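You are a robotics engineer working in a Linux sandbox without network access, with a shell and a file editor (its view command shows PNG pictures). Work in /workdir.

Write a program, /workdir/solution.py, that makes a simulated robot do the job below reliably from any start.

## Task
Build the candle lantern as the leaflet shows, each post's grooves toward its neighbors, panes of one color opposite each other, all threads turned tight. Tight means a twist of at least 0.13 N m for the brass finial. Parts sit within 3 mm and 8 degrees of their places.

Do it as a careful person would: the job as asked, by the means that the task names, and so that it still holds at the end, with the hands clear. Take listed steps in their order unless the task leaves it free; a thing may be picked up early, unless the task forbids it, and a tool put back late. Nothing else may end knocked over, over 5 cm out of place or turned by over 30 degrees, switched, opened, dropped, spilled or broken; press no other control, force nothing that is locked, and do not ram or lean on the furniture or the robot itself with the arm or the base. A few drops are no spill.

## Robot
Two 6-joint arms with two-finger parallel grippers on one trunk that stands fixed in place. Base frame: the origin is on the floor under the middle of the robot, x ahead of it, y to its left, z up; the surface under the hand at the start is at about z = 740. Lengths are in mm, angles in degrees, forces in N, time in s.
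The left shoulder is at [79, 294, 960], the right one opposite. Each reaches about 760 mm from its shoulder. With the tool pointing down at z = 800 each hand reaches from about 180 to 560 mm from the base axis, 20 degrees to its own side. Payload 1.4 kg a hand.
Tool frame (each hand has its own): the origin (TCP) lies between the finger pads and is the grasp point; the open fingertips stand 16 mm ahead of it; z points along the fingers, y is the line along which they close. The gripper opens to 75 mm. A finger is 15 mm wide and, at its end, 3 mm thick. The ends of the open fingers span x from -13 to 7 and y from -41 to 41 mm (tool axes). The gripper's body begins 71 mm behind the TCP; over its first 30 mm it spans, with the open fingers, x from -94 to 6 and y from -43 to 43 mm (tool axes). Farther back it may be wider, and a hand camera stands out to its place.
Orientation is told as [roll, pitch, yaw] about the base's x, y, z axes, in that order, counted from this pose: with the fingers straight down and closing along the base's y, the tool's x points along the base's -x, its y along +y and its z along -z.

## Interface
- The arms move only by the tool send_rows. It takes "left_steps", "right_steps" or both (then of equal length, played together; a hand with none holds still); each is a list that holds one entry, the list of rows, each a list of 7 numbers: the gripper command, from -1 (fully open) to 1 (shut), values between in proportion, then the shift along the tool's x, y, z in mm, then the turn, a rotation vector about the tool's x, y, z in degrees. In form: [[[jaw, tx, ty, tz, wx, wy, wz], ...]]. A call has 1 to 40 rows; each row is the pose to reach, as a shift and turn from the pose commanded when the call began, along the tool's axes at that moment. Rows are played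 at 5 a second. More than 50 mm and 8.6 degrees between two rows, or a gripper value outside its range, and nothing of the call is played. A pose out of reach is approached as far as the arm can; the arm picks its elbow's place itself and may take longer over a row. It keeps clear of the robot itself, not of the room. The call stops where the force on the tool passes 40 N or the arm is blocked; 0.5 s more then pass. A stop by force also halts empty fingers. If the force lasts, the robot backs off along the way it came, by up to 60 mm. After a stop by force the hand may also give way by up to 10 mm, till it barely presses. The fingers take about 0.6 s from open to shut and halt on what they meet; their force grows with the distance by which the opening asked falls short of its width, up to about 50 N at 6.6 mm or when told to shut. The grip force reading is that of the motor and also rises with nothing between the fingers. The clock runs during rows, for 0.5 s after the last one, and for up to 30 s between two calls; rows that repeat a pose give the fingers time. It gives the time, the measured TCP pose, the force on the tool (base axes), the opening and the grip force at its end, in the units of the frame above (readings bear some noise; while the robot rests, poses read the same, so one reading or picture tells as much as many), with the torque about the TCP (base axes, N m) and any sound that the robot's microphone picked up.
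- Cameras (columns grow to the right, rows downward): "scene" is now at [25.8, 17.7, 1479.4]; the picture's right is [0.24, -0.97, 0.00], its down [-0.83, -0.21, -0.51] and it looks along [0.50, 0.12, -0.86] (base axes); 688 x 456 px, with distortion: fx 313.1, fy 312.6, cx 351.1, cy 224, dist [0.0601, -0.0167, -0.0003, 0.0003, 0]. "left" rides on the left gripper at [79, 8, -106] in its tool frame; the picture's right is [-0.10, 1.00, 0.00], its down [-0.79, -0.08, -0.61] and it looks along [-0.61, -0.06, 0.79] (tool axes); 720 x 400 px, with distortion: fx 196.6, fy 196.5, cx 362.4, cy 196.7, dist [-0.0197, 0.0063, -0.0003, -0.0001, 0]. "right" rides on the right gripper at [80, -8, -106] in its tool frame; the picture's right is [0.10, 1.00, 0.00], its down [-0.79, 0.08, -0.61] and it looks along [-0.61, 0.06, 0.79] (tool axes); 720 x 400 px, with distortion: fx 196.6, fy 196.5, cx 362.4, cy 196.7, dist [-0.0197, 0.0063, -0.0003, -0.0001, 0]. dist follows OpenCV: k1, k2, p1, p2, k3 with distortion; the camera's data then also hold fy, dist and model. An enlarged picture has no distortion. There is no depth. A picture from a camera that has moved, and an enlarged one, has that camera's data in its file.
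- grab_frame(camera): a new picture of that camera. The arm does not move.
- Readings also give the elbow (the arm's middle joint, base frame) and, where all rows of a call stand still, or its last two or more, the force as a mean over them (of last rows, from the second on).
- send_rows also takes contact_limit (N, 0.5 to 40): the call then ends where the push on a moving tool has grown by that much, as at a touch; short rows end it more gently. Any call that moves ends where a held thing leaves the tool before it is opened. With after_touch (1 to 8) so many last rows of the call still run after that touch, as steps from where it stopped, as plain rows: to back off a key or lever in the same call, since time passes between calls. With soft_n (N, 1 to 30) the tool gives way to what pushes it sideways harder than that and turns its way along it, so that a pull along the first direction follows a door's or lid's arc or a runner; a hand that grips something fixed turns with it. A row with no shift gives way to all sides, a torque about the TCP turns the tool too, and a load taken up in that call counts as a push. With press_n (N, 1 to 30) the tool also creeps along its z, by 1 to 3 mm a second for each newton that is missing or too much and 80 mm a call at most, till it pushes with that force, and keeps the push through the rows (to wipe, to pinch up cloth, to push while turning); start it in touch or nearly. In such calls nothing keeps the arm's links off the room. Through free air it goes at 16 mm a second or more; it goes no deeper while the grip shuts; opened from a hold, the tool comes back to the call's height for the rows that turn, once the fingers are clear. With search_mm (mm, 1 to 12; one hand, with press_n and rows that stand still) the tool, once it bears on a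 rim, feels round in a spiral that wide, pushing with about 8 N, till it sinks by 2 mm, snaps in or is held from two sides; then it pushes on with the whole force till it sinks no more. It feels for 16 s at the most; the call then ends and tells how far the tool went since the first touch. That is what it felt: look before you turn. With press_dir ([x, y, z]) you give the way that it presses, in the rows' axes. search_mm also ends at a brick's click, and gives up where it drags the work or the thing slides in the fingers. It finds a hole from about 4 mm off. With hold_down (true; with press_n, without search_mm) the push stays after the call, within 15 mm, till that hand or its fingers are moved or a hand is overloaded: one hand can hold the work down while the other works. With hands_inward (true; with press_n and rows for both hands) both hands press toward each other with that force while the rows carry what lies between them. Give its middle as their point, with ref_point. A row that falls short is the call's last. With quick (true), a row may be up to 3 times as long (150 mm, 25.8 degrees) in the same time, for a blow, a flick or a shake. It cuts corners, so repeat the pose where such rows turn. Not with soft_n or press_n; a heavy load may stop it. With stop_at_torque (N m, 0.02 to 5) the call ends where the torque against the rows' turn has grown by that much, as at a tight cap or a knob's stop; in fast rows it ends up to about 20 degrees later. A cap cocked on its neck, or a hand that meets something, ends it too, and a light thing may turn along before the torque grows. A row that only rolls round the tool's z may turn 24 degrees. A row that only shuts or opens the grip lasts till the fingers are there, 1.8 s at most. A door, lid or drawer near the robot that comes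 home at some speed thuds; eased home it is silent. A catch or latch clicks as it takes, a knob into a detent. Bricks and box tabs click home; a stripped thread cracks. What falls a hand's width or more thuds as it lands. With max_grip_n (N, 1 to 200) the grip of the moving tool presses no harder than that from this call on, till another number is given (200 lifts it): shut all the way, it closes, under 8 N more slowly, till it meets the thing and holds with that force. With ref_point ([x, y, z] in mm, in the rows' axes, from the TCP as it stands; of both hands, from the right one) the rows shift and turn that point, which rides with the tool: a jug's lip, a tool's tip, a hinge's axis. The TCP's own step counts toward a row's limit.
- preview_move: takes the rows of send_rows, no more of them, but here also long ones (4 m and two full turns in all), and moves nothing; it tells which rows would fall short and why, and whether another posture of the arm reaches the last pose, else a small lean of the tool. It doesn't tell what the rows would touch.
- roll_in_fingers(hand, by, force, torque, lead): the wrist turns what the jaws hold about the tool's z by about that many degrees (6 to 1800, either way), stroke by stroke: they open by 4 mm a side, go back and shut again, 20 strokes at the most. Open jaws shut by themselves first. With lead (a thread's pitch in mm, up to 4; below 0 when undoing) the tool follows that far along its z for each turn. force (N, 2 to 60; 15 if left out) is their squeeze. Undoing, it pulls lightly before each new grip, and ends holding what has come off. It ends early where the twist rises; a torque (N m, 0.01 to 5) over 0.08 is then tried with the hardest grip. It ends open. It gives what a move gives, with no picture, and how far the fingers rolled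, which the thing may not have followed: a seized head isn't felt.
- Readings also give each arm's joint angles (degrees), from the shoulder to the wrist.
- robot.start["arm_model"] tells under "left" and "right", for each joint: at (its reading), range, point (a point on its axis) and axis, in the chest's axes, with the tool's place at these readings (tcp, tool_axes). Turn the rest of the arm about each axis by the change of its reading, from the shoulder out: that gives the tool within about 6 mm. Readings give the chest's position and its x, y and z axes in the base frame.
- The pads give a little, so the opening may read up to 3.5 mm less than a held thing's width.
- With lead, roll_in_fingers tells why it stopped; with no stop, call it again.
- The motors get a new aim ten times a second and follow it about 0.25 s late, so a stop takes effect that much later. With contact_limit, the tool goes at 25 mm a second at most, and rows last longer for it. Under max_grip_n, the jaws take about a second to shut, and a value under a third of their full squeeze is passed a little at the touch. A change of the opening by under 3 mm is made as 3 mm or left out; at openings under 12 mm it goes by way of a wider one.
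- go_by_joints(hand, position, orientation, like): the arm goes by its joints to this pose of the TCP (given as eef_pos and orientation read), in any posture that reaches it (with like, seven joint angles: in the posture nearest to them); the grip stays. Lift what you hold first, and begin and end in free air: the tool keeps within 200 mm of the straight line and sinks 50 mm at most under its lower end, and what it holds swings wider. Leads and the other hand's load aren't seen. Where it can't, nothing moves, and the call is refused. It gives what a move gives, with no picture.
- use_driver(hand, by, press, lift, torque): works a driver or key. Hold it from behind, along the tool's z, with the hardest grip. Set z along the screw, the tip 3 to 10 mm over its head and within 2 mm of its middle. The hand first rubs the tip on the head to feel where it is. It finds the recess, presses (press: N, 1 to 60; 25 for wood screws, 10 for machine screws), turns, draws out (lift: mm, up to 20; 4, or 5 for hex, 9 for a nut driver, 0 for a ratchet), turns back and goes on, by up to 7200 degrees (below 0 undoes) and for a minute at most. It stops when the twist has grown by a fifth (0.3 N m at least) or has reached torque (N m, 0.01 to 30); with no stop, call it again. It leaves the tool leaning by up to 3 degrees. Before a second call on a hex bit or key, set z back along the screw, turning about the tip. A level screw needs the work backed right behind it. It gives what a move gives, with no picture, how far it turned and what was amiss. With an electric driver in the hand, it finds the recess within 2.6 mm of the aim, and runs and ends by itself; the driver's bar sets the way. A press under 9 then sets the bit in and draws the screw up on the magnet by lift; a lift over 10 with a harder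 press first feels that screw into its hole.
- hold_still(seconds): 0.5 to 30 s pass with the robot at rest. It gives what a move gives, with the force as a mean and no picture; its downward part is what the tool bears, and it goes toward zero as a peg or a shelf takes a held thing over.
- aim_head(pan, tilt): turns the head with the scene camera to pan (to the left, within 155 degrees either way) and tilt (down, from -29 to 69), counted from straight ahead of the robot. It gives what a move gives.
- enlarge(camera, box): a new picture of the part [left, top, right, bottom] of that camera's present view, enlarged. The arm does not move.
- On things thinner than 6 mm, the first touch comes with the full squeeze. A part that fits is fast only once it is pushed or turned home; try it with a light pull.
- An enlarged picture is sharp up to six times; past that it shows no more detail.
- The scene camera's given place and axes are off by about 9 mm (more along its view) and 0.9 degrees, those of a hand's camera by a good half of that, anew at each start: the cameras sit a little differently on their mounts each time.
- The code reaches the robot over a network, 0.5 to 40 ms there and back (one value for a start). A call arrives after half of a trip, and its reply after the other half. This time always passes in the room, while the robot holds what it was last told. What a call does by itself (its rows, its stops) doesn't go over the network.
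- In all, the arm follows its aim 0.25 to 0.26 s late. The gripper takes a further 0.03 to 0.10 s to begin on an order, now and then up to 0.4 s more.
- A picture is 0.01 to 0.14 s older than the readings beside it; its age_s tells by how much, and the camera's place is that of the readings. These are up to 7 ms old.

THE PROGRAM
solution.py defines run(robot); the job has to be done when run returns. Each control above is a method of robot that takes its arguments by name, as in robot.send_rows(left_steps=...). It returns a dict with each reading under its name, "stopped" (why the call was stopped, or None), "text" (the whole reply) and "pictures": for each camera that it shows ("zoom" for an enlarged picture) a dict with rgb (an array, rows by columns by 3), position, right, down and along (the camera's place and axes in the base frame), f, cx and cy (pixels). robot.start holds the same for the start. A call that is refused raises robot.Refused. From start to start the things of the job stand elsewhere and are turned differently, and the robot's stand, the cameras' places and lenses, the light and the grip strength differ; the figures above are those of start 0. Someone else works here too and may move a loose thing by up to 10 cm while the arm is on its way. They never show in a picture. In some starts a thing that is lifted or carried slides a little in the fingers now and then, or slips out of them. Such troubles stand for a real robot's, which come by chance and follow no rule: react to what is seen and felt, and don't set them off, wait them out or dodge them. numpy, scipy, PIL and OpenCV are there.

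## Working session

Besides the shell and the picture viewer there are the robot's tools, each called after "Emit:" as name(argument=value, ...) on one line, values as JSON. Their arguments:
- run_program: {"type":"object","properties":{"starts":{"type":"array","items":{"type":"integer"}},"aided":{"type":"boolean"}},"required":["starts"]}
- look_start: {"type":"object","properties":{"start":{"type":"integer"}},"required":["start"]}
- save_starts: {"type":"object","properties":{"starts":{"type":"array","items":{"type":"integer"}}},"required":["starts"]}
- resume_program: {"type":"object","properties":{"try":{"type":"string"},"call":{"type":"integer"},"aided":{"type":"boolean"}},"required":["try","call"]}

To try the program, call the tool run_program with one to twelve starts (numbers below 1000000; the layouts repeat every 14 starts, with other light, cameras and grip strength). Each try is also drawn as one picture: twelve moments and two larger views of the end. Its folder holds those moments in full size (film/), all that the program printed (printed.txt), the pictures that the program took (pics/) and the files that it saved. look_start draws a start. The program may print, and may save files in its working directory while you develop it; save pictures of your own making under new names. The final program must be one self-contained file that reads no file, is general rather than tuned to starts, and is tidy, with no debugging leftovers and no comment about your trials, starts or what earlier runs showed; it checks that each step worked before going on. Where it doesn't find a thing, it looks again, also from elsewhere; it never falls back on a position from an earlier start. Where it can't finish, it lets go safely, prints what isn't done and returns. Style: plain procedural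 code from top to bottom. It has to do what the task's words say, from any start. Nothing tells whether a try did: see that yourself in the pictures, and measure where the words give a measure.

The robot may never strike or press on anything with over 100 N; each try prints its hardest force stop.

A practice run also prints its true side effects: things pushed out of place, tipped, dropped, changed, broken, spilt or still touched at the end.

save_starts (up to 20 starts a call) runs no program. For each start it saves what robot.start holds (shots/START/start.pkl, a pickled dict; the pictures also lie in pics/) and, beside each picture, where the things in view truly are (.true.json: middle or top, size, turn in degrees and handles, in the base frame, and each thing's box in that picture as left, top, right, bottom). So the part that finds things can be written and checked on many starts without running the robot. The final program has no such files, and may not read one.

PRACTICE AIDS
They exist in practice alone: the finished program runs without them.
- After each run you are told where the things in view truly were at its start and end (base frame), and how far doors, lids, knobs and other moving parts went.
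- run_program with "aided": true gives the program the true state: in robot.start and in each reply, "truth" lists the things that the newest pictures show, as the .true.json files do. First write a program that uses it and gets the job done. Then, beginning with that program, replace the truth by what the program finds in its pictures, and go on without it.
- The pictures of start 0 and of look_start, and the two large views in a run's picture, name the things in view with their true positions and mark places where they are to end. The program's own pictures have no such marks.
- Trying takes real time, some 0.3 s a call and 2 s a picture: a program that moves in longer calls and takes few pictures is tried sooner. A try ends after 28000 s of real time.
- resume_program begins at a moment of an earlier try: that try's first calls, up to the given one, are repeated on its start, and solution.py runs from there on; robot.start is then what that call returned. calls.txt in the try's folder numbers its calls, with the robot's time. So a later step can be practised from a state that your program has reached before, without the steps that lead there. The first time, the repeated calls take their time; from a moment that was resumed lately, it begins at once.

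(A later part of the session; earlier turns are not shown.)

```bash
cd /workdir/src; cat p5_find.py p6z_hunt.py
```

```text
# ---------------------------------------------------------------- finding things

WORK_AREA = np.stack(np.meshgrid(np.arange(150., 900, 6), np.arange(-560., 620, 6), TABLE), -1).reshape(-1, 3)
SYMMETRY = {'leaflet': 120, 'base': 90, 'frame': 90, 'holder': 180, 'rack': 360}
LOOSE = ['rack', 'holder', 'base', 'frame', 'leaflet', 'cup', 'candle'] + ['finial %d' % i for i in range(4)]


def lay_out_model():
    """Enters all things of the job; they stay nowhere until they are found."""
    for name in LOOSE:
        add_body(name, name.split()[0], NOWHERE)
    for i in range(4):
        add_body('post %d' % i, 'post', PEG_SEATS[i], world.bodies['holder'])
        add_body('pane %d' % i, PANES[i // 2], SLOT_SEATS[i], world.bodies['rack'])


def distance_to_arms(points):
    return np.min([length(points[..., :2] - shoulder(hand)[:2]) for hand in SIDE], 0)


def floor_points(ignore=()):
    """A search tree of the points of the table that things other than these stand over."""
    return cKDTree(skin_points(standing_but([b for root in ignore for b in family(root)]))[:, :2])


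def pattern(root):
    """Coloured points and upper edges of a body and its load, in its own frame, and points just beside it."""
    paint, edges, skin = {}, [], []
    for body in family(root):
        T, form = inverse(where(root)) @ where(body), body.shape
        upper = form.paint[form.paint[:, 2] >= form.paint[:, 2].max() / 2]
        paint.setdefault(form.colour, []).append(apply(T, upper * (.9, .9, 1)))
        level = (form.points[:, 2] >= upper[:, 2].min()) & (np.abs(form.ways[:, 2]) < .1)
        edges.append(np.hstack([apply(T, form.points[level]), form.ways[level] @ T[:3, :3].T]))
        skin.append(apply(T, form.skin))
    edges = thin(np.vstack(edges), 80)
    beside = world.random.uniform(-1, 1, (2000, 3)) * (root.shape.box[0] + (16, 16, 0))
    beside = thin(beside[cKDTree(np.vstack(skin)).query(beside)[0] > 9], 50)
    return Record(edges=edges[:, :3], ways=edges[:, 3:], beside=beside,
                  paint={colour: thin(np.vstack(points), 50) for colour, points in paint.items()})


def vacant_pixels(picture, root):
    """The part of a picture that no other known thing covers."""
    vacant, back = np.ones(picture.size[::-1], np.uint8), inverse(where(picture.camera))
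    for body in things():
        if found(body) and lineage(body)[-1] is not root:
            for solid in body.shape.solids:
                seen = apply(back @ where(body), solid)
                if seen[:, 2].min() > 25:
                    cv2.fillConvexPoly(vacant, cv2.convexHull(project(picture, seen).astype(np.int32)), 0)
    return cv2.erode(vacant, np.ones((5, 5)))


def likely_places(picture, root, count):
    """The poses on the table at which a body fits the picture best."""
    marks, back, vacant = pattern(root), inverse(where(picture.camera)), vacant_pixels(picture, root)
    own = colour_map(picture, root.shape.colour) * vacant
    others = [b for b in things() if b is not root and b.parent is None and found(b)]
    places = WORK_AREA[(distance_to_arms(WORK_AREA) < 740 + .4 * root.shape.radius) & (room_on_table(WORK_AREA) > -15)]
    places = places[inside(picture, apply(back, places), 0)]
    if others and len(places):
        taken = cKDTree(np.vstack([apply(where(b), b.shape.paint)[:, :2] for b in others]))
        places = places[taken.query(places[:, :2])[0] > min(root.shape.box[0, :2].min() - 6, 40)]
    if root.kind in SYMMETRY:
        colour, points = list(marks.paint.items())[-1]
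        likeness = colour_map(picture, colour) * vacant
        shares = piecewise(lambda p: lookup(picture, likeness, apply(back, p[:, None] + points * (.7, .7, 1))).mean(-1), places, 2000)
        places = places[np.argsort(-shares)[:900]]

    def score(T):
        spill = 0 if root.kind == 'candle' else lookup(picture, own, apply(back @ T, marks.beside)).mean(-1)
        return sum(match(picture, marks, back @ T, 6, vacant)) - .7 * spill

    span = 360 if root.kind == 'base' and len(family(root)) > 3 else SYMMETRY.get(root.kind, 1)
    yaws = np.arange(-150, span - 150, 3 if root.kind == 'leaflet' else 9)
    poses = upright(places[:, None], yaws).reshape(-1, 4, 4)
    scores, best = piecewise(score, poses, 1000), []
    while len(best) < count and len(scores):
        best.append(poses[scores.argmax()])
        far = length(poses[:, :3, 3] - best[-1][:3, 3]) > max(root.shape.radius / 4, 20)
        poses, scores = poses[far], scores[far]
    return best


def tell_colour(pictures, pane):
    top = apply(where(pane), prism(circle(35) * (1, 0), 100, 112))
    pane.kind = max(PANES, key=lambda kind: sum(
        lookup(p, colour_map(p, SHAPES[kind].colour), apply(inverse(where(p.camera)), top)).sum() for p in pictures))
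    pane.shape = SHAPES[pane.kind]


def notch_marks(picture, post, moves):
    """For moves of a post, how much more its top looks notched toward +x and +y than toward -x and -y."""
    seen = apply(inverse(where(picture.camera)) @ where(post), TOP_GRID.reshape(-1, 3))
    shown = (inside(picture, seen) & unhidden(blockers(picture), seen)).reshape(TOP_GRID.shape[:2])
    colours = cv2.blur(np.log(lookup(picture, picture.smooth, seen) + 10).reshape(TOP_GRID.shape), (4, 4))
    spots = apply(moves[..., None, :, :] @ QUARTERS, [(7.3, 0, 0), (7.3, 6.3, 0), (7.3, -6.3, 0)])
    spots = tuple(np.moveaxis((spots[..., :2] * 2 + 32).round().clip(0, 64).astype(int), -1, 0))
    middle, left, right = np.moveaxis(colours[spots], -2, 0)
    marks = np.clip(np.minimum(length(middle - left), length(middle - right)) / .35 - length(left - right), 0, 1)
    return np.where(cv2.erode(shown.astype(np.uint8), np.ones((5, 5)))[spots].all(-1), marks, .4) @ (1, 1, -1, -1)


def face_grooves(pictures, post):
    """Turns a post of the model so that its grooves lie where its top shows notches. Gives whether it had to."""
    yaws = np.arange(-180, 180, 90 if post.last is None or post.parent is world.bodies['base'] else 7.5)
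    shifts = TOP_GRID[28:37:2, 28:37:2].reshape(-1, 3) * (1, 1, 0)
    scores = .3 * (np.abs(yaws) < 25)
    for picture in pictures:
        steep = unit(apply(inverse(where(post)), [spot(picture.camera)])[0] - POST_HEIGHT * UP)[2]
        marks = notch_marks(picture, post, upright(shifts[:, None], yaws)) - (length(shifts)[:, None] / 5) ** 2
        scores = scores + np.clip(3 * steep - .6, 0, 1) * marks.max(0)
    yaw = yaws[scores.argmax()] * (abs(yaws[scores.argmax()]) > 25)
    post.local = post.local @ upright(yaw=yaw)
    return yaw != 0


def stand_on_table(camera, root):
    """Slides a body along the line of sight until it stands upright on the table."""
    eye, point = spot(camera), apply(where(root), [root.shape.middle])[0]
    height = root.shape.middle[2]
    point = eye + (point - eye) * (TABLE + height - eye[2]) / (point[2] - eye[2])
    root.local = upright(point, yaw_of(where(root))) @ pose(-root.shape.middle)


def confirm(camera, root):
    """Fits a body on the table to a close picture. Gives that picture if the body truly is there."""
    bodies, big = family(root), root.kind in SYMMETRY
    picture = snap(camera, corners_of(bodies), 10)
    search([picture], bodies, root, (3, 3, 5, .6, .6, 3) if big else (3, 3, 0, 0, 0, 0), 5, 400)
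    freedom = {root.name: on_table(8, 3, 8, 1) if big else on_table(4, 1e-3)}
    for pane in bodies[1:] if root.kind == 'rack' else ():
        tell_colour([picture], pane)
        search([picture], [pane], pane, (1, .2, 0, 2.2, 0, .1), 3, 150)
        freedom[pane.name] = (1, .2, 1e-3, 1.5, .1, .2)
    fit([picture], bodies, freedom, (6, 4, 3, 2))
    for post in [b for b in bodies if b.kind == 'post']:
        face_grooves([picture], post)
    result = fit([picture], bodies, freedom, (2, 1.5, 1.2))
    colour = match(picture, template(picture, bodies), np.eye(4)[None], 0)[0][0]
    stand_on_table(picture.camera, root)
    picture.maps.clear()
    return picture if result.overall > .45 and colour > .4 and sum(result.count.values()) > 12 else None


def find(picture, root):
    """Looks for a body all over a picture. Gives a close picture of it, or None."""
    root.local, tries = NOWHERE, []
    for T in likely_places(picture, root, 4 if root.kind in SYMMETRY else 8):
        root.local = T
        tries.append((search([picture], family(root), root, (4, 4, 0, 0, 0, 4 * (root.kind in SYMMETRY)), 4, 200), root.local))
    for _, T in sorted(tries, key=lambda t: -t[0])[:3]:
        root.local = T
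        close = confirm(picture.camera.name, root)
        if close:
            return close
    root.local = NOWHERE
    return None


def overview():
    return mosaic('scene', prism(np.array([(200, -480), (200, 560), (800, -450), (800, 520)]), TABLE, TABLE + 120))


def note_table_outline(picture):
    """Finds the edges of the table, as far as they lie in the picture."""
    grid = np.stack(np.meshgrid(np.arange(120., 900, 5), np.arange(-620., 700, 5), TABLE), -1)[:, :, 0]
    seen = apply(inverse(where(picture.camera)), grid)
    top = (lookup(picture, colour_map(picture, 'table'), seen) > .4) & inside(picture, seen)
    _, labels, sizes, _ = cv2.connectedComponentsWithStats(cv2.morphologyEx(top.astype(np.uint8), cv2.MORPH_OPEN, np.ones((5, 5))))
    world.table = ConvexHull(grid[labels == 1 + sizes[1:, cv2.CC_STAT_AREA].argmax()][:, :2]).equations


def level_camera(pictures, roots):
    """Corrects the scene camera's pose so that these bodies stand flat on the table."""
    freedom = {'scene': np.repeat((10, 1), 3), **{root.name: on_table(20, 3) for root in roots}}
    fit(pictures, [b for root in roots for b in family(root) if root.kind != 'rack' or b is root], freedom, (8, 6, 4, 3, 2, 1.5, 1.2))


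def first_survey():
    park_both()
    command('aim_head', pan=5, tilt=55)
    rest()
    half = world.lenses['scene'].size / 2
    add_body('scene', 'camera', camera_pose(enlarged('scene', half, half)))
    lay_out_model()
    world.table = ConvexHull(rectangle(170, 400, 500, 50)).equations
    picture = overview()
    note_table_outline(picture)
    big = things('rack', 'holder', 'base', 'frame')
    close = [find(picture, root) for root in big]
    level_camera([p for p in close if p], [root for root in big if found(root)])
    for name in LOOSE[4:]:
        find(picture, world.bodies[name])


def in_view(hand, T, points):
    """For poses of the hand, which of the points its camera sees past the fingers."""
    seen = apply(inverse(T @ world.bodies[hand].local), points)
    x, y = np.moveaxis(seen[..., :2] / np.maximum(seen[..., 2:], 1), -1, 0)
    return (seen[..., 2] > 60) & (np.abs(x) < 1.2) & (y > -.92) & (y < -.12)


def in_sight(eyes, points, around, near=8.):
    """For each eye, which of the points it has a free line of sight to."""
    ways = eyes[..., None, :] - points
    steps = np.arange(near, 200, 6.)[:, None] / length(ways)[..., None, None]
    return around.tree.query(points[:, None] + ways[..., None, :] * steps, distance_upper_bound=7)[0].min(-1) > 6


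def random_hand_poses(hand, low, high, count):
    """Reachable poses with the tool in a box, and their joint angles."""
    position = world.random.uniform(low, high, (count, 3))
    yaw = bearing(position - shoulder(hand)) + world.random.uniform(-110, 110, count)
    T = tool(position, yaw, world.random.uniform(-10, 75, count)) @ pose(axes=about([1, 0, 0], world.random.normal(0, 14, count)))
    joints = joints_for(hand, T)
    reached = slack(hand, joints) > 5
    return T[reached], joints[reached]


def best_view(hand, points, weights):
    """The joint angles from which the hand's camera sees most of these points, and which of them it sees."""
    T, joints = random_hand_poses(hand, (200, 200 * SIDE[hand] - 380, 950), (680, 200 * SIDE[hand] + 380, 1120), 6000)
    eyes, around = (T @ world.bodies[hand].local)[:, :3, 3], surroundings(hand)
    shown = in_view(hand, T, points) & (length(points - eyes[:, None]) < 1.5 * (eyes[:, None, 2] - TABLE))
    best = thin(np.argsort(-(shown @ weights))[:150], 60)
    best = best[clearance(hand, joints[best], loaded_bulk(hand), around, 45) > 40]
    if len(best) == 0:
        raise Trouble('the %s hand has nowhere to look from' % hand)
    shown = shown[best] & in_sight(eyes[best], points, around)
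    return joints[best][(shown @ weights).argmax()], shown[(shown @ weights).argmax()]


def poses_facing(hand, point, count):
    """Reachable poses of the hand, well above the table, in which its camera faces a point, and their joint angles."""
    yaw = bearing(point - shoulder(hand)) + world.random.uniform(-130, 130, count)
    T = tool(np.zeros(3), yaw, world.random.uniform(-10, 85, count)) @ pose(axes=about(AHEAD, world.random.normal(0, 20, count)))
    seen = unit(world.random.uniform((-.9, -.75, 1), (.9, -.3, 1), (count, 1, 3))) * world.random.uniform(180, 460, (count, 1, 1))
    T = pose(point - apply(T @ world.bodies[hand].local, seen)[:, 0]) @ T
    joints = joints_for(hand, T)
    reached = (slack(hand, joints) > 5) & (T[:, 2, 3] > TABLE + 100)
    return T[reached], joints[reached]


def watch(hand, points, across, postures=None, ignore=()):
    """Brings this hand's camera to where it sees these points, looking along across if it can.

    It keeps clear of the other arm in these postures. Where it finds no such place, it stays where it is.
    """
    middle = points.mean(0)
    T, joints = poses_facing(hand, middle, 9000)
    eyes = (T @ world.bodies[hand].local)[:, :3, 3]
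    costs = 1 - np.abs(unit(middle - eyes) @ across) + np.abs(length(middle - eyes) - 230) / 400
    costs += np.maximum(20 - slack(hand, joints), 0) / 50 + 2 * (1 - in_view(hand, T, points).mean(-1))
    best = np.argsort(costs)[:900]
    costs[best] += 1.5 * (1 - in_sight(eyes[best], points, surroundings(hand, ignore, postures), 22).mean(-1))
    best = best[np.argsort(costs[best])]
    mover, around, tries = loaded_bulk(hand), surroundings(hand, postures=postures), 0
    for i in best:
        if tries < 4 and clearance(hand, joints[[i]], mover, around, 45)[0] > 40:
            tries += 1
            if try_travel(hand, joints[i], 30):
                settle(hand)
                return


# ---------------------------------------------------------------- finding things again, also parts that have fallen

# By how much a part may lean when it rests on something level.
RESTING = {'cup': (0, 90, 180), 'candle': (0, 90, 180), 'frame': (0,), 'post': (0, 90, 90, 90), 'finial': (0, 90, 118),
           **dict.fromkeys(PANES, (90,))}
SIGHTS = all_round(160)
PLAIN_EDGE = .3
LIKELY, SURE = .3, .65
FLAT = pose((0, -PANE_HEIGHT / 2, 2.5), about(AHEAD, -90))


@lru_cache
def aspects(kind):
    """Points inside a shape and on it, and for each direction in SIGHTS its visible edges and how large it looks."""
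    form, views = SHAPES[kind], []
    faces, corners = stack_faces(form.faces), np.vstack(form.solids)
    for sight in SIGHTS:
        eye = form.middle + 400 * sight
        points, ways = outline(form, eye, 1 + form.radius // 30)
< truncated lines 287-290 >
...a = map(np.array, zip(*views))
    inner = world.random.uniform(form.box.min(0), form.box.max(0), (1000, 3))
    inner = inner[((faces[..., :3] @ inner.T + faces[..., 3:]).max(1) < -.8).any(0)]
    return Record(points=points, ways=ways, extent=extent / extent.mean(), area=area / area.mean(), inner=inner[:50],
                  outer=np.vstack([thin(corners, 32), thin(form.skin, 50)]))


def clues(picture, colour):
    """What a picture shows that the known things do not explain: patches of a colour, and edges, coarse and fine."""
    faces, colours = solids_in(picture)
    cells = picture.size * 170 // picture.size[0]
    pixels = (np.stack(np.meshgrid(*map(np.arange, cells)), -1).reshape(-1, 2) + .5) * picture.size / cells
    seen = table_depth(picture, pixels)
    shares = piecewise(lambda part: entering(faces, part), seen, 1500)
    bare = np.where(room_on_table(apply(where(picture.camera), seen)) > 0, 'table', 'grey')
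    behind = np.where(shares.min(1) < 1, colours[shares.argmin(1)], bare)

    def spread_out(values):
        return cv2.resize(values.reshape(cells[::-1]).astype(np.float32), picture.size, interpolation=cv2.INTER_NEAREST)

    paint = colour_map(picture, colour) - sum(spread_out(behind == c) * colour_map(picture, c) for c in COLOURS if c in behind)
    paint *= 1 - cv2.dilate(spread_out((behind == 'grey') | (behind == colour)), np.ones((5, 5)))
    known = np.zeros((8, *picture.size[::-1]), np.uint8)
    for body in standing():
        points, normals = edges_in(picture, body, faces, 2)
        x, y = project(picture, points).astype(int).T
        for turn in (-1, 0, 1):
            known[(np.round(bearing(normals) / 22.5).astype(int) + turn) % 8, y, x] = 255
    edges = {}
    for blur in (10, 3):
        near = np.array([cv2.dilate(layer, np.ones((blur + 5,) * 2)) > 0 for layer in known]) | (spread_out(behind == 'grey') > 0)
        edges[blur] = np.where(near, np.minimum(edge_map(picture, blur), int(255 * PLAIN_EDGE)), edge_map(picture, blur))
    picture.maps.clear()
    return Record(picture=picture, back=inverse(where(picture.camera)), paint=paint, edges=edges,
                  depth=spread_out(seen[:, 2] * np.minimum(shares.min(1), 1)))


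def evidence(clue, kind, T, blur):
    """How much a picture speaks for a part in each of these poses; what is hidden counts neither for nor against."""
    picture, look, C = clue.picture, aspects(kind), clue.back @ T
    view = ((inverse(C)[:, :3, 3] - SHAPES[kind].middle) @ SIGHTS.T).argmax(1)

    def shows(seen):
        return inside(picture, seen, 0) & (seen[..., 2] < lookup(picture, clue.depth, seen) + 6)

    inner, seen = apply(C, look.inner), apply(C, look.points[view])
    layer = sector(picture, seen, apply(C, look.points[view] + look.ways[view]))
    edge = (lookup(picture, clue.edges[blur], seen, layer) / 255 - PLAIN_EDGE) * shows(seen)
    paint = lookup(picture, clue.paint, inner) * shows(inner)
    return paint.mean(-1) * look.area[view] + 1.5 * edge.mean(-1) * look.extent[view]


def relief(bodies):
    """A map of the table: for each square mm, the height of those of the bodies that stand there."""
    heights = np.full((1400, 1000), TABLE, np.float32)
    for solid in sorted((apply(where(b), s) for b in bodies for s in b.shape.solids), key=lambda s: s[:, 2].max()):
        cv2.fillConvexPoly(heights, cv2.convexHull((solid[:, :2] + (0, 700)).astype(np.int32)), solid[:, 2].max())
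    return heights


def on_map(values, points):
    return values[np.clip(points[..., 1] + 700, 0, 1399).astype(int), np.clip(points[..., 0], 0, 999).astype(int)]


def supports():
    """The relief of all that a part may rest on."""
    return cv2.erode(relief(standing()), np.ones((5, 5)))


def gap_under(kind, T, heights):
    """How far a part in these poses could sink; below zero it lies too deep."""
    points = apply(T, aspects(kind).outer)
    return (points[..., 2] - on_map(heights, points)).min(-1)


def berths(kind):
    """Where a part of this kind can sit in something: pairs of that thing and the pose in it."""
    places = [('base', SEATS[kind])] + [('holder', PEG_SEATS)] * (kind == 'post') + [('rack', SLOT_SEATS)] * (kind in PANES)
    return [(world.bodies[name], seat) for name, seats in places for seat in seats if found(world.bodies[name])]


def about_middle(kind, axes):
    return pose(SHAPES[kind].middle, axes) @ pose(-SHAPES[kind].middle)


def middle_of(kind, T):
    return apply(T, [SHAPES[kind].middle])[..., 0, :]


def random_poses(kind, places):
    """Poses of a part with its middle at these places: half of them as on something level, half of them leaning."""
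    count, random = len(places), world.random
    spin = about(UP, random.choice((0, 90, 180, 270), count) * (kind == 'post'))
    axes = about(UP, random.uniform(0, 360, count)) @ about(AHEAD, random.choice(RESTING[kind], count)) @ spin
    lean = about(AHEAD, random.choice((0, 0, 25, 90), count) * random.uniform(0, 1, count))
    return pose(places, about(UP, random.uniform(0, 360, count)) @ lean @ axes) @ pose(-SHAPES[kind].middle)


def likeliest(pictures, body, places, seeds, count):
    """The poses of a lost part that explain the pictures best, and their scores: random guesses, bred for some rounds."""
    kind, heights, found_clues = body.kind, supports(), [clues(picture, body.shape.colour) for picture in pictures]
    turns = [*QUARTERS, *upright(BASE_TOP * UP - POCKET_FLOOR * UP, ALL_ROUND)] if kind == 'post' else QUARTERS
    seeds = np.array([where(parent) @ seat @ turn for parent, seat in berths(kind) for turn in turns] + list(seeds))
    near = max(body.shape.radius / 4, 12)

    def lowered(T):
        return piecewise(lambda part: raised(part, -gap_under(kind, part, heights)), T, 2000)

    def score(T, blur):
        seated = cKDTree(middle_of(kind, seeds)).query(middle_of(kind, T))[0] < 5
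        unlikely = np.minimum(np.abs(gap_under(kind, T, heights)) / (20 if len(pictures) == 1 else 80), .15 if len(pictures) > 1 else 1)
        return np.mean([evidence(clue, kind, T, blur) for clue in found_clues], 0) - unlikely * ~seated

    def fittest(T, scores, groups, each):
        """The best few of each of the best groups of like poses."""
        marks, chosen = np.hstack([middle_of(kind, T), T[:, :3, 2] * near]), []
        left = np.argsort(-scores)
        while len(left) and len(chosen) < groups:
            like = length(marks[left] - marks[left[0]]) < near
            chosen.append(left[like][:each])
            left = left[~like]
        return np.concatenate(chosen)

    T = np.concatenate([seeds, lowered(random_poses(kind, places[room_on_table(places) > -10]))])
    for step, groups, blur in ((1, 120, 10), (.7, 60, 10), (.5, 30, 10), (.35, 20, 10), (.25, 12, 3), (.15, 10, 3), (.1, 8, 3), (.06, 8, 3)):
        T = T[fittest(T, piecewise(lambda part: score(part, blur), T, 2000), groups, 3)]
        parents = T[world.random.integers(len(T), size=3000)]
        sixes = world.random.normal(0, step, (3000, 6)) * np.repeat((7, 14), 3) * (world.random.uniform(size=(3000, 6)) < .6)
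        middles = middle_of(kind, parents)
        children = pose(middles) @ from_six(sixes) @ pose(-middles) @ parents
        T = np.concatenate([T, children[:1500], lowered(children[1500:])])
    scores = piecewise(lambda part: score(part, 3), T, 2000)
    best = fittest(T, scores, count, 1)
    return Record(poses=T[best], scores=scores[best], score=lambda pose_: score(pose_[None], 3)[0])


def wick_shows(pictures, T):
    """How clearly the pictures show a wick on a candle in the pose T."""
    total = 0
    for picture in pictures:
        seen = apply(inverse(where(picture.camera)) @ T, np.arange(70., 76)[:, None] * UP)
        if inside(picture, seen, 9).all() and unhidden(blockers(picture), seen).all():
            across = np.arange(-4, 4.1, .25)[:, None, None] * unit(np.cross(seen[-1] - seen[0], seen[0]))
            light = np.log(lookup(picture, picture.smooth, seen + across).mean((1, 2)) + 8)
            left, right = light[:-14] - light[7:-7], light[14:] - light[7:-7]
            total += np.sqrt(np.maximum(left * right, 0).max()) - .05
    return total


def lies_flat(body):
    return body.kind in PANES and abs(where(body)[2, 1]) > .9993 and middle_of(body.kind, where(body))[2] < TABLE + 5.5


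def settle_in(body):
    """Notes how a part that was found lies: in a seat, upright on the table, or fallen."""
    if body.kind not in ROUND and lean_of(body.local) > 90:
        body.local = body.local @ FLIPS[body.kind]
    for parent, seat in berths(body.kind):
        miss = inverse(where(parent) @ seat) @ body.local
        if lean_of(miss) < 6 and length(miss[:2, 3]) < 4 and abs(miss[2, 3]) < 8:
            attach(body, parent)
            return
    body.fallen = lean_of(body.local) > 7 or abs(body.local[2, 3] - TABLE) > 4 or body.kind in PANES
    if not body.fallen:
        body.local = upright((*middle_of(body.kind, body.local)[:2], TABLE), yaw_of(body.local))
    elif lies_flat(body):
        body.local = upright((*middle_of(body.kind, body.local)[:2], TABLE), bearing(body.local[:3, 2]) - 90) @ FLAT
    elif body.kind in ROUND:
        body.local = body.local @ upright(yaw=bearing(body.local[2, :2]))


FLIPS = {kind: about_middle(kind, about(unit(AHEAD + LEFT * (kind == 'post')), 180)) for kind in RESTING}


def free_hands():
    return [hand for hand, arm in world.arms.items() if arm.calibrated and not load_of(hand)]


def inspect(body, T, least=LIKELY):
    """Looks from three sides at a place where a lost part may lie, about in the pose T. Gives whether it is there."""
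    middle, body.local = middle_of(body.kind, T), T
    points = apply(T, aspects(body.kind).inner[:12])
    for hand in sorted(free_hands(), key=lambda h: length(middle - shoulder(h))):
        watch(hand, points, unit(np.array([.2, -SIDE[hand], -1])), ignore=[body])
    body.local = NOWHERE
    hands = [hand for hand in free_hands() if in_view(hand, hand_pose(hand), points).mean() > .5]
    pictures = [snap(camera, middle + all_round(14) * (body.shape.radius + 30), 0) for camera in hands + ['scene']]
    return recognise(pictures, body, T, least)


def recognise(pictures, body, T, least):
    """Fits a lost part to close pictures of the place round the pose T. Gives whether it is there."""
    places = middle_of(body.kind, T) + world.random.normal(0, 8 + body.shape.radius / 6, (25000, 3))
    guesses, fits = likeliest(pictures, body, places, [T], 4), []
    alike = QUARTERS if body.kind == 'post' else [pose(), FLIPS[body.kind]] if body.kind in ROUND else [pose()]
    for guess in guesses.poses[guesses.scores > guesses.scores[0] - .25]:
        for turn in alike:
            body.local = guess @ turn
            result = fit(pictures, [body], {body.name: np.repeat((3, 4), 3)}, (4, 3, 2, 1.5))
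            fits.append(Record(pose=body.local, share=result.overall, score=guesses.score(body.local)))
    best = max(fits, key=lambda f: f.score + f.share)
    body.local = best.pose
    if body.kind == 'candle':
        body.local = max(best.pose, best.pose @ FLIPS['candle'], key=lambda T: wick_shows(pictures, T))
    if best.score > least and best.share > .35:
        settle_in(body)
    else:
        body.local = NOWHERE
        body.hints.append(best)
    return found(body)


def find_lost(picture, lost):
    """Looks for lost things all over a picture, and inspects the places where parts may lie."""
    leads = []
    for body in [b for b in lost if not found(b)]:
        if body.kind not in RESTING:
            find(picture, body)
            continue
        places = world.random.uniform(WORK_AREA.min(0), WORK_AREA.max(0), (150000, 3))
        if body.last is not None:
            places[:60000] = middle_of(body.kind, body.last) + world.random.normal(0, 80, (60000, 3))
        places[:, 2], reach = TABLE, 660 + body.shape.radius / 2
        places = places[inside(picture, apply(inverse(where(picture.camera)), places), -40) & (distance_to_arms(places) < reach)]
        guesses = likeliest([picture], body, places[:90000], [], 8)
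        leads += [(score, body, T) for score, T in zip(guesses.scores, guesses.poses) if score > LIKELY and distance_to_arms(middle_of(body.kind, T)) < reach]
    tried = []
    for _, body, T in sorted(leads, key=lambda lead: -lead[0]):
        place = middle_of(body.kind, T)
        before = [p for kind, p in tried if kind == body.kind]
        if not found(body) and len(before) < 4 and all(length(place - p) > 30 for p in before):
            tried.append((body.kind, place))
            inspect(body, T, SURE)


def seek_from_above(lost):
    """Looks for things with the hand cameras, first where the scene camera cannot see."""
    points = WORK_AREA[(distance_to_arms(WORK_AREA) < 720) & (room_on_table(WORK_AREA) > 10)] + 12 * UP
    points = points[floor_points().query(points[:, :2])[0] > 12]
    hidden = ~in_sight(spot(world.bodies['scene']), points, surroundings('left', postures=[]))
    points = np.vstack([thin(points[hidden], 110), thin(points, 90)])
    weights = np.where(np.arange(len(points)) < min(hidden.sum(), 110), 1, .15)
    for body in [b for b in lost if b.last is not None]:
        weights *= 1 + 4 * (length(points[:, :2] - body.last[:2, 3]) < 130)
    for _ in range(8 if free_hands() else 0):
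        if all(map(found, lost)):
            break
        park_both()
        views = {hand: best_view(hand, points, weights) for hand in free_hands()}
        hand = max(views, key=lambda h: views[h][1] @ weights)
        joints, shown = views[hand]
        weights[shown] *= .05
        if shown.any() and try_travel(hand, joints, 35):
            settle(hand)
            find_lost(mosaic(hand, np.vstack([points[shown] + offset for offset in prism(rectangle(30, 30), -12, 60)])), lost)


def resurvey(suspect=None):
    """With both arms aside, checks that the things are where the model has them, and seeks those that are not."""
    park_both()
    rest()
    for root in [b for b in standing() if b.parent is None]:
        shown = in_sight(spot(world.bodies['scene']), thin(skin_points([root]), 60), surroundings('left', family(root)))
        if root.fallen or ((root.kind not in ROUND or shown.mean() > .5) and not confirm('scene', root)):
            lose(root)
    if suspect and suspect.kind in RESTING and any(suspect is b for b in standing()):
        lose(suspect)
    lost = [b for b in things() if b.parent is None and not found(b)]
    lost.sort(key=lambda b: b.kind in RESTING)
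    if lost:
        find_lost(overview(), lost)
    for body in lost:
        if not found(body) and body.kind in RESTING and body.last is not None:
            inspect(body, raised(body.last, -max(gap_under(body.kind, body.last, supports()), 0)), SURE)
    if not all(map(found, lost)):
        seek_from_above(lost)
    for body in lost:
        if not found(body) and body.hints:
            inspect(body, max(body.hints, key=lambda hint: hint.score).pose)
    park_both()
```

```bash
cd /workdir/src; cat p9_job.py
```

```text
# ---------------------------------------------------------------- the job

SITE_MIDDLE = np.array([335., 0, TABLE])
TWINS = {'post': QUARTERS[:1], 'frame': QUARTERS, 'pink pane': QUARTERS[::2], 'teal pane': QUARTERS[::2],
         'cup': ANY_TURN, 'candle': ANY_TURN, 'finial': ANY_TURN}


def need(body):
    if not found(body):
        raise Trouble('the %s is not in sight' % body.name)
    return body


def move_best(bodies, goal):
    """Carries the one of these bodies to the goal for which that is easiest. Gives whether there was a way."""
    plans = [(choose(need(body), goal), body) for body in bodies]
    plans = [(plan, body) for plan, body in plans if plan]
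    if plans:
        plan, body = min(plans, key=lambda pair: pair[0].cost)
        carry(body, goal, plan)
    return bool(plans)


def footprint(body, T):
    outline = line_points(rim(body.shape.box[:4, :2], 0), 12)[0]
    return apply(T, np.vstack([outline, outline * .5]))


def free_places(body, lane):
    """Some free places on the table within easy reach, clear of the lantern's site and of a lane, and their costs."""
    radius = body.shape.radius
    places = WORK_AREA[(room_on_table(WORK_AREA) > radius + 25) & (np.abs(distance_to_arms(WORK_AREA) - 370) < 130)]
    places = places[(np.abs(places - world.site)[:, :2].max(1) > 115 + radius) & (np.abs(places[:, 1]) < 470) & (places[:, 0] > 230)]
    room = floor_points([body]).query(places[:, :2])[0] - radius
    costs = length(places - spot(body)) / 300 + np.maximum(70 - room, 0) / 20 + (np.abs(places[:, 1]) < 130) * (places[:, 0] > world.site[0])
    costs += 2 * (np.abs(places - world.site)[:, :2] < (85 + radius, 215 + radius)).all(1) * (places[:, 1] * spot(world.bodies['rack'])[1] > 0)
    costs[(room < 12) | (cKDTree(lane).query(places)[0] < 85 + radius)] = np.inf
    best = []
    while len(best) < 10 and np.isfinite(costs).any():
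        best.append((*places[costs.argmin()], costs.min()))
        costs[length(places - best[-1][:3]) < 40] = np.inf
    best = np.reshape(best, (-1, 4))
    return best[:, :3], best[:, 3]


def set_aside(body, lane=NOWHERE[None, :3, 3]):
    """Stands a body on a free part of the table, or a pane in the rack. Gives whether there was a way.

    A fallen part may be let go at a lean from which it rights itself, or else be laid on its side for another grip.
    """
    if body.kind in PANES:
        rack = need(world.bodies['rack'])
        return move_best([body], targets(rack, vacant(SLOT_SEATS, family(rack)[1:])[:, None] @ QUARTERS[::2], RACK_TOP - RACK_FLOOR))
    places, costs = free_places(body, lane)
    leans = RIGHTING[body.kind].leans if body.fallen else ()
    ways = (LEFT, -LEFT) if body.kind in ROUND else (LEFT, -LEFT, AHEAD, -AHEAD)
    attitudes = np.array([np.eye(3)] + [about(way, lean) for lean in leans for way in ways])
    turns = about(UP, yaw_of(where(body)) + ALL_ROUND[::2])[:, None] @ attitudes
    poses = pose(places[:, None, None], turns) @ pose(-body.shape.middle)
    poses = raised(poses, TABLE - (poses[..., 2, :3] @ np.vstack(body.shape.solids).T).min(-1) - poses[..., 2, 3])
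    outward = unit((places - [min(map(shoulder, SIDE), key=lambda s: length(s - p)) for p in places]) * (1, 1, 0))
    awkward = np.maximum((poses[..., :3, 2] * outward[:, None, None]).sum(-1), 0)
    return len(places) and move_best([body], targets(None, poses, costs=costs[:, None, None] + lean_of(poses) / 15 + 2 * awkward * (lean_of(poses) > 60)))


def insist(done, text, *bodies):
    if not done:
        raise Trouble('there is no way to ' + text % tuple(b.name for b in bodies), *bodies[:1])


def choose_site():
    """A place for the base that both arms reach well and where few things have to make room."""
    base = world.bodies['base']
    sites = SITE_MIDDLE + np.stack(np.meshgrid(np.arange(-35, 90, 10), np.arange(-80, 81, 10), 0), -1).reshape(-1, 3)
    costs = (length(sites - SITE_MIDDLE) / 70) ** 2 + 100. * (room_on_table(footprint(base, pose(sites))).min(-1) < 12)
    for body in things():
        if body.parent is None and found(body) and body is not base:
            gap = site_gap(body, sites)
            if body.kind in ROUND + ('frame',):
                costs += 1.5 * (gap < 30)
            else:
                costs += 100. * (gap < 15) + (np.maximum(110 - gap, 0) / 50) ** 2
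    return sites[costs.argmin()]


def site_gap(body, sites):
    return np.abs(footprint(body, where(body)) - sites[..., None, :])[..., :2].max(-1).min(-1) - 70


def stand_base():
    """Brings the base to where both arms reach it, square to the robot."""
    base = need(world.bodies['base'])
    if length(spot(base) - world.site) < 25 and abs(wrap(yaw_of(where(base)), 90)) < 7:
        return False
    for body in things(*ROUND, 'frame'):
        if found(body) and body.parent is None and site_gap(body, world.site) < 25:
            insist(set_aside(body), 'set the %s aside', body)
            return True
    insist(move_best([base], targets(None, pose(world.site) @ QUARTERS)), 'move the %s', base)
    return True


def in_lantern(*kinds):
    return [b for b in things(*kinds) if b.parent is world.bodies['base']]


def seated(body, seat):
    """Whether a part sits in this seat. One that has fallen into it has to be taken up and set down properly."""
    miss = miss_of(body, world.bodies['base'], seat @ TWINS[body.kind][np.abs(wrap(yaw_of(inverse(seat @ TWINS[body.kind]) @ body.local))).argmin()])
    sunk = 8 * (body.kind == 'finial')
    near = length(miss[:2]) < 2.6 and -2.2 - sunk < miss[2] < 2.2 and length(miss[3:5]) < 5 and abs(miss[5]) < 6
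    return near and not body.dropped


def in_place(kind, seats):
    return [b for b in in_lantern(kind) if any(seated(b, seat) for seat in seats)]


def vacant(seats, parts):
    return np.array([seat for seat in seats if all(length(b.local[:2, 3] - seat[:2, 3]) > 30 for b in parts)]).reshape(-1, 4, 4)


def fit_parts(kind, seats=None):
    """Sets the next part of this kind into one of the seats."""
    base, seats = need(world.bodies['base']), SEATS[kind] if seats is None else seats
    right = in_place(kind, seats)
    if len(right) == len(things(kind)):
        return False
    loose = [need(b) for b in things(kind) if not any(b is r for r in right)]
    loose = [b for b in loose if b.parent is base or b.fallen] or loose
    if not move_best(loose, targets(base, vacant(seats, right)[:, None] @ TWINS[kind], ENTRY[kind])):
        bring_nearer(loose[0])
    return True


def bring_nearer(body):
    if body.parent is world.bodies['rack']:
        drag_rack()
    else:
        insist(set_aside(body) or lies_flat(body) and raise_pane(body) or body.parent is None and nudge(body), 'reach the %s', body)


def fit_posts():
    """Puts the next post on a rod, or turns one that is on its rod until its grooves face its neighbours."""
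    base, posts = need(world.bodies['base']), in_lantern('post')
    for post in posts:
        seat = SEATS['post'][length(SEATS['post'][:, :2, 3] - post.local[:2, 3]).argmin()]
        if not seated(post, seat):
            turns = np.array([0.] if abs(wrap(yaw_of(seat) - yaw_of(post.local))) < 135 else [0., 90, -90])
            insist(move_best([post], targets(base, seat @ upright(yaw=turns), 8, 2. * (turns != 0), True)), 'turn the %s', post)
            return True
    loose = [need(b) for b in things('post') if b.parent is not base]
    if not loose:
        resurvey()
        return len(in_place('post', SEATS['post'])) < 4
    if not move_best(loose, targets(base, vacant(SEATS['post'], posts)[:, None] @ QUARTERS, ENTRY['post'], (0, 3, 4, 3))):
        bring_nearer(loose[0])
    return True


def fit_panes(kind):
    """Panes of one colour go opposite each other."""
    sides = SEATS[kind]
    for pane in in_lantern(*PANES)[:1]:
        side = length(sides[:, :2, 3] - pane.local[:2, 3]).argmin()
        sides = sides[(side + (pane.kind != kind)) % 2::2]
    return fit_parts(kind, sides)


def rack_goal(ends, costs):
    """Those of the poses to which the rack can be dragged straight without touching anything."""
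    rack = world.bodies['rack']
    ways = where(rack) @ from_six(to_six(inverse(where(rack)) @ ends)[:, None] * np.linspace(.2, 1, 5)[:, None])
    points = footprint(rack, ways)
    gaps = floor_points([rack]).query(points[..., :2], distance_upper_bound=50)[0].min(-1)
    free = (gaps > np.linspace(4, 14, 5)).all(-1) & (room_on_table(points).min((1, 2)) > 5)
    best = np.argsort(np.where(free, costs, np.inf))[:min(free.sum(), 40)]
    return targets(None, ends[best], 0, costs[best], True)


def drag_rack():
    """Drags the rack just so far that its panes are within reach."""
    rack = world.bodies['rack']
    if world.rack_home is None:
        world.rack_home = where(rack)
    moves = world.random.uniform(-1, 1, (3000, 3)) * (300, 300, 65) * world.random.uniform(.15, 1, (3000, 1))
    ends = upright(spot(rack) + moves * (1, 1, 0), yaw_of(where(rack)) + moves[:, 2])
    costs, tilts = length(moves * (1, 1, 2)) / 100, np.array([0, 15, 30, 40, 50])
    grasps = pinches([(0, 0, PANE_HEIGHT - 12)], (0, 180), tilts, 0)
    for pane in family(rack)[1:]:
        picks = ends[:, None] @ pane.local @ grasps
        picks = np.stack([picks, raised(picks, 45)], -3)
        costs += np.min([(strain(hand, picks) + np.repeat(tilts, 2) / 100).min(-1) for hand in SIDE], 0) / 2
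    insist(move_best([rack], rack_goal(ends[np.isfinite(costs)], costs[np.isfinite(costs)])), 'draw the %s nearer', rack)


def return_rack():
    if world.rack_home is None:
        return False
    rack = need(world.bodies['rack'])
    miss = miss_of(rack, None, world.rack_home)
    if length(miss[:2]) < 32 and abs(miss[5]) < 16:
        return False
    moves = world.random.uniform(-1, 1, (200, 3)) * (16, 16, 9)
    ends = world.rack_home @ upright(moves * (1, 1, 0), moves[:, 2])
    insist(move_best([rack], rack_goal(ends, length(moves) / 30)), 'push the %s back', rack)
    return True


def tighten_finials():
    loose = [finial for finial in in_lantern('finial') if not finial.tight]
    if loose:
        screw_down(loose[0])
    return bool(loose)


def prepare():
    first_survey()
    world.rack_home = None
    for hand in SIDE:
        calibrate(hand)
    resurvey()
    world.site = choose_site()


STEPS = [('stand the base within reach', stand_base),
         ('set the cup into the recess', fit_parts, 'cup'),
         ('stand the candle in the cup', fit_parts, 'candle'),
         ('slide the posts onto the rods', fit_posts),
         ('slide in the pink panes', fit_panes, 'pink pane'),
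         ('slide in the teal panes', fit_panes, 'teal pane'),
         ('put the rack back', return_rack),
         ('lay on the top frame', fit_parts, 'frame'),
         ('put on the finials', fit_parts, 'finial'),
         ('turn the finials tight', tighten_finials)]


def finish_carrying():
    """Brings a load that is still in a hand to its goal. One that keeps giving trouble is set down and inspected."""
    for hand, arm in world.arms.items():
        load = load_of(hand)
        if load:
            arm.tries += 1
            if arm.tries > 2 or not move_best([load], arm.goal):
                load.fallen = load.kind in RESTING
                insist(set_aside(load), 'set the %s down', load)
            return True
    return False


def tidy_up():
    """Stands a fallen part up again. Panes are picked up when their turn comes."""
    return any(set_aside(body) or nudge(body) for body in standing() if body.fallen and body.kind not in PANES)


def persist(step, *arguments):
    """Repeats a step until it has nothing left to do. A step gives True when it has acted."""
    troubles, suspects = 0, []
    for _ in range(50):
        try:
            if suspects:
                regroup(suspects.pop())
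            if not (finish_carrying() or tidy_up() or step(*arguments)):
                return
        except Trouble as trouble:
            troubles, suspects = troubles + 1, [trouble.suspect]
            if troubles > 11:
                raise
            print('Trying again:', trouble)
    raise Trouble('the step does not come to an end')


def clear_hands():
    """Puts down what the hands still hold and swings them aside."""
    for hand in SIDE:
        for action in (back_out, put_down, park):
            try:
                action(hand)
            except Trouble as trouble:
                print('The %s hand:' % hand, trouble)


def put_down(hand):
    """Sets a load aside or, failing that, lowers it until it rests on something and lets go."""
    if load_of(hand):
        with suppress(Trouble):
            set_aside(load_of(hand))
    if load_of(hand):
        feel_way(hand, raised(hand_pose(hand), TABLE - skin_points([load_of(hand)])[:, 2].min()), 3, 4)
        release(hand, None)
        back_out(hand)


def run(robot):
    begin(robot)
    undone = [text for text, *_ in STEPS]
    try:
        prepare()
        for _, step, *arguments in STEPS:
            persist(step, *arguments)
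            undone.pop(0)
    except Trouble as trouble:
        print('Giving up: %s. Not done: %s.' % (trouble, '; '.join(undone)))
    clear_hands()
```

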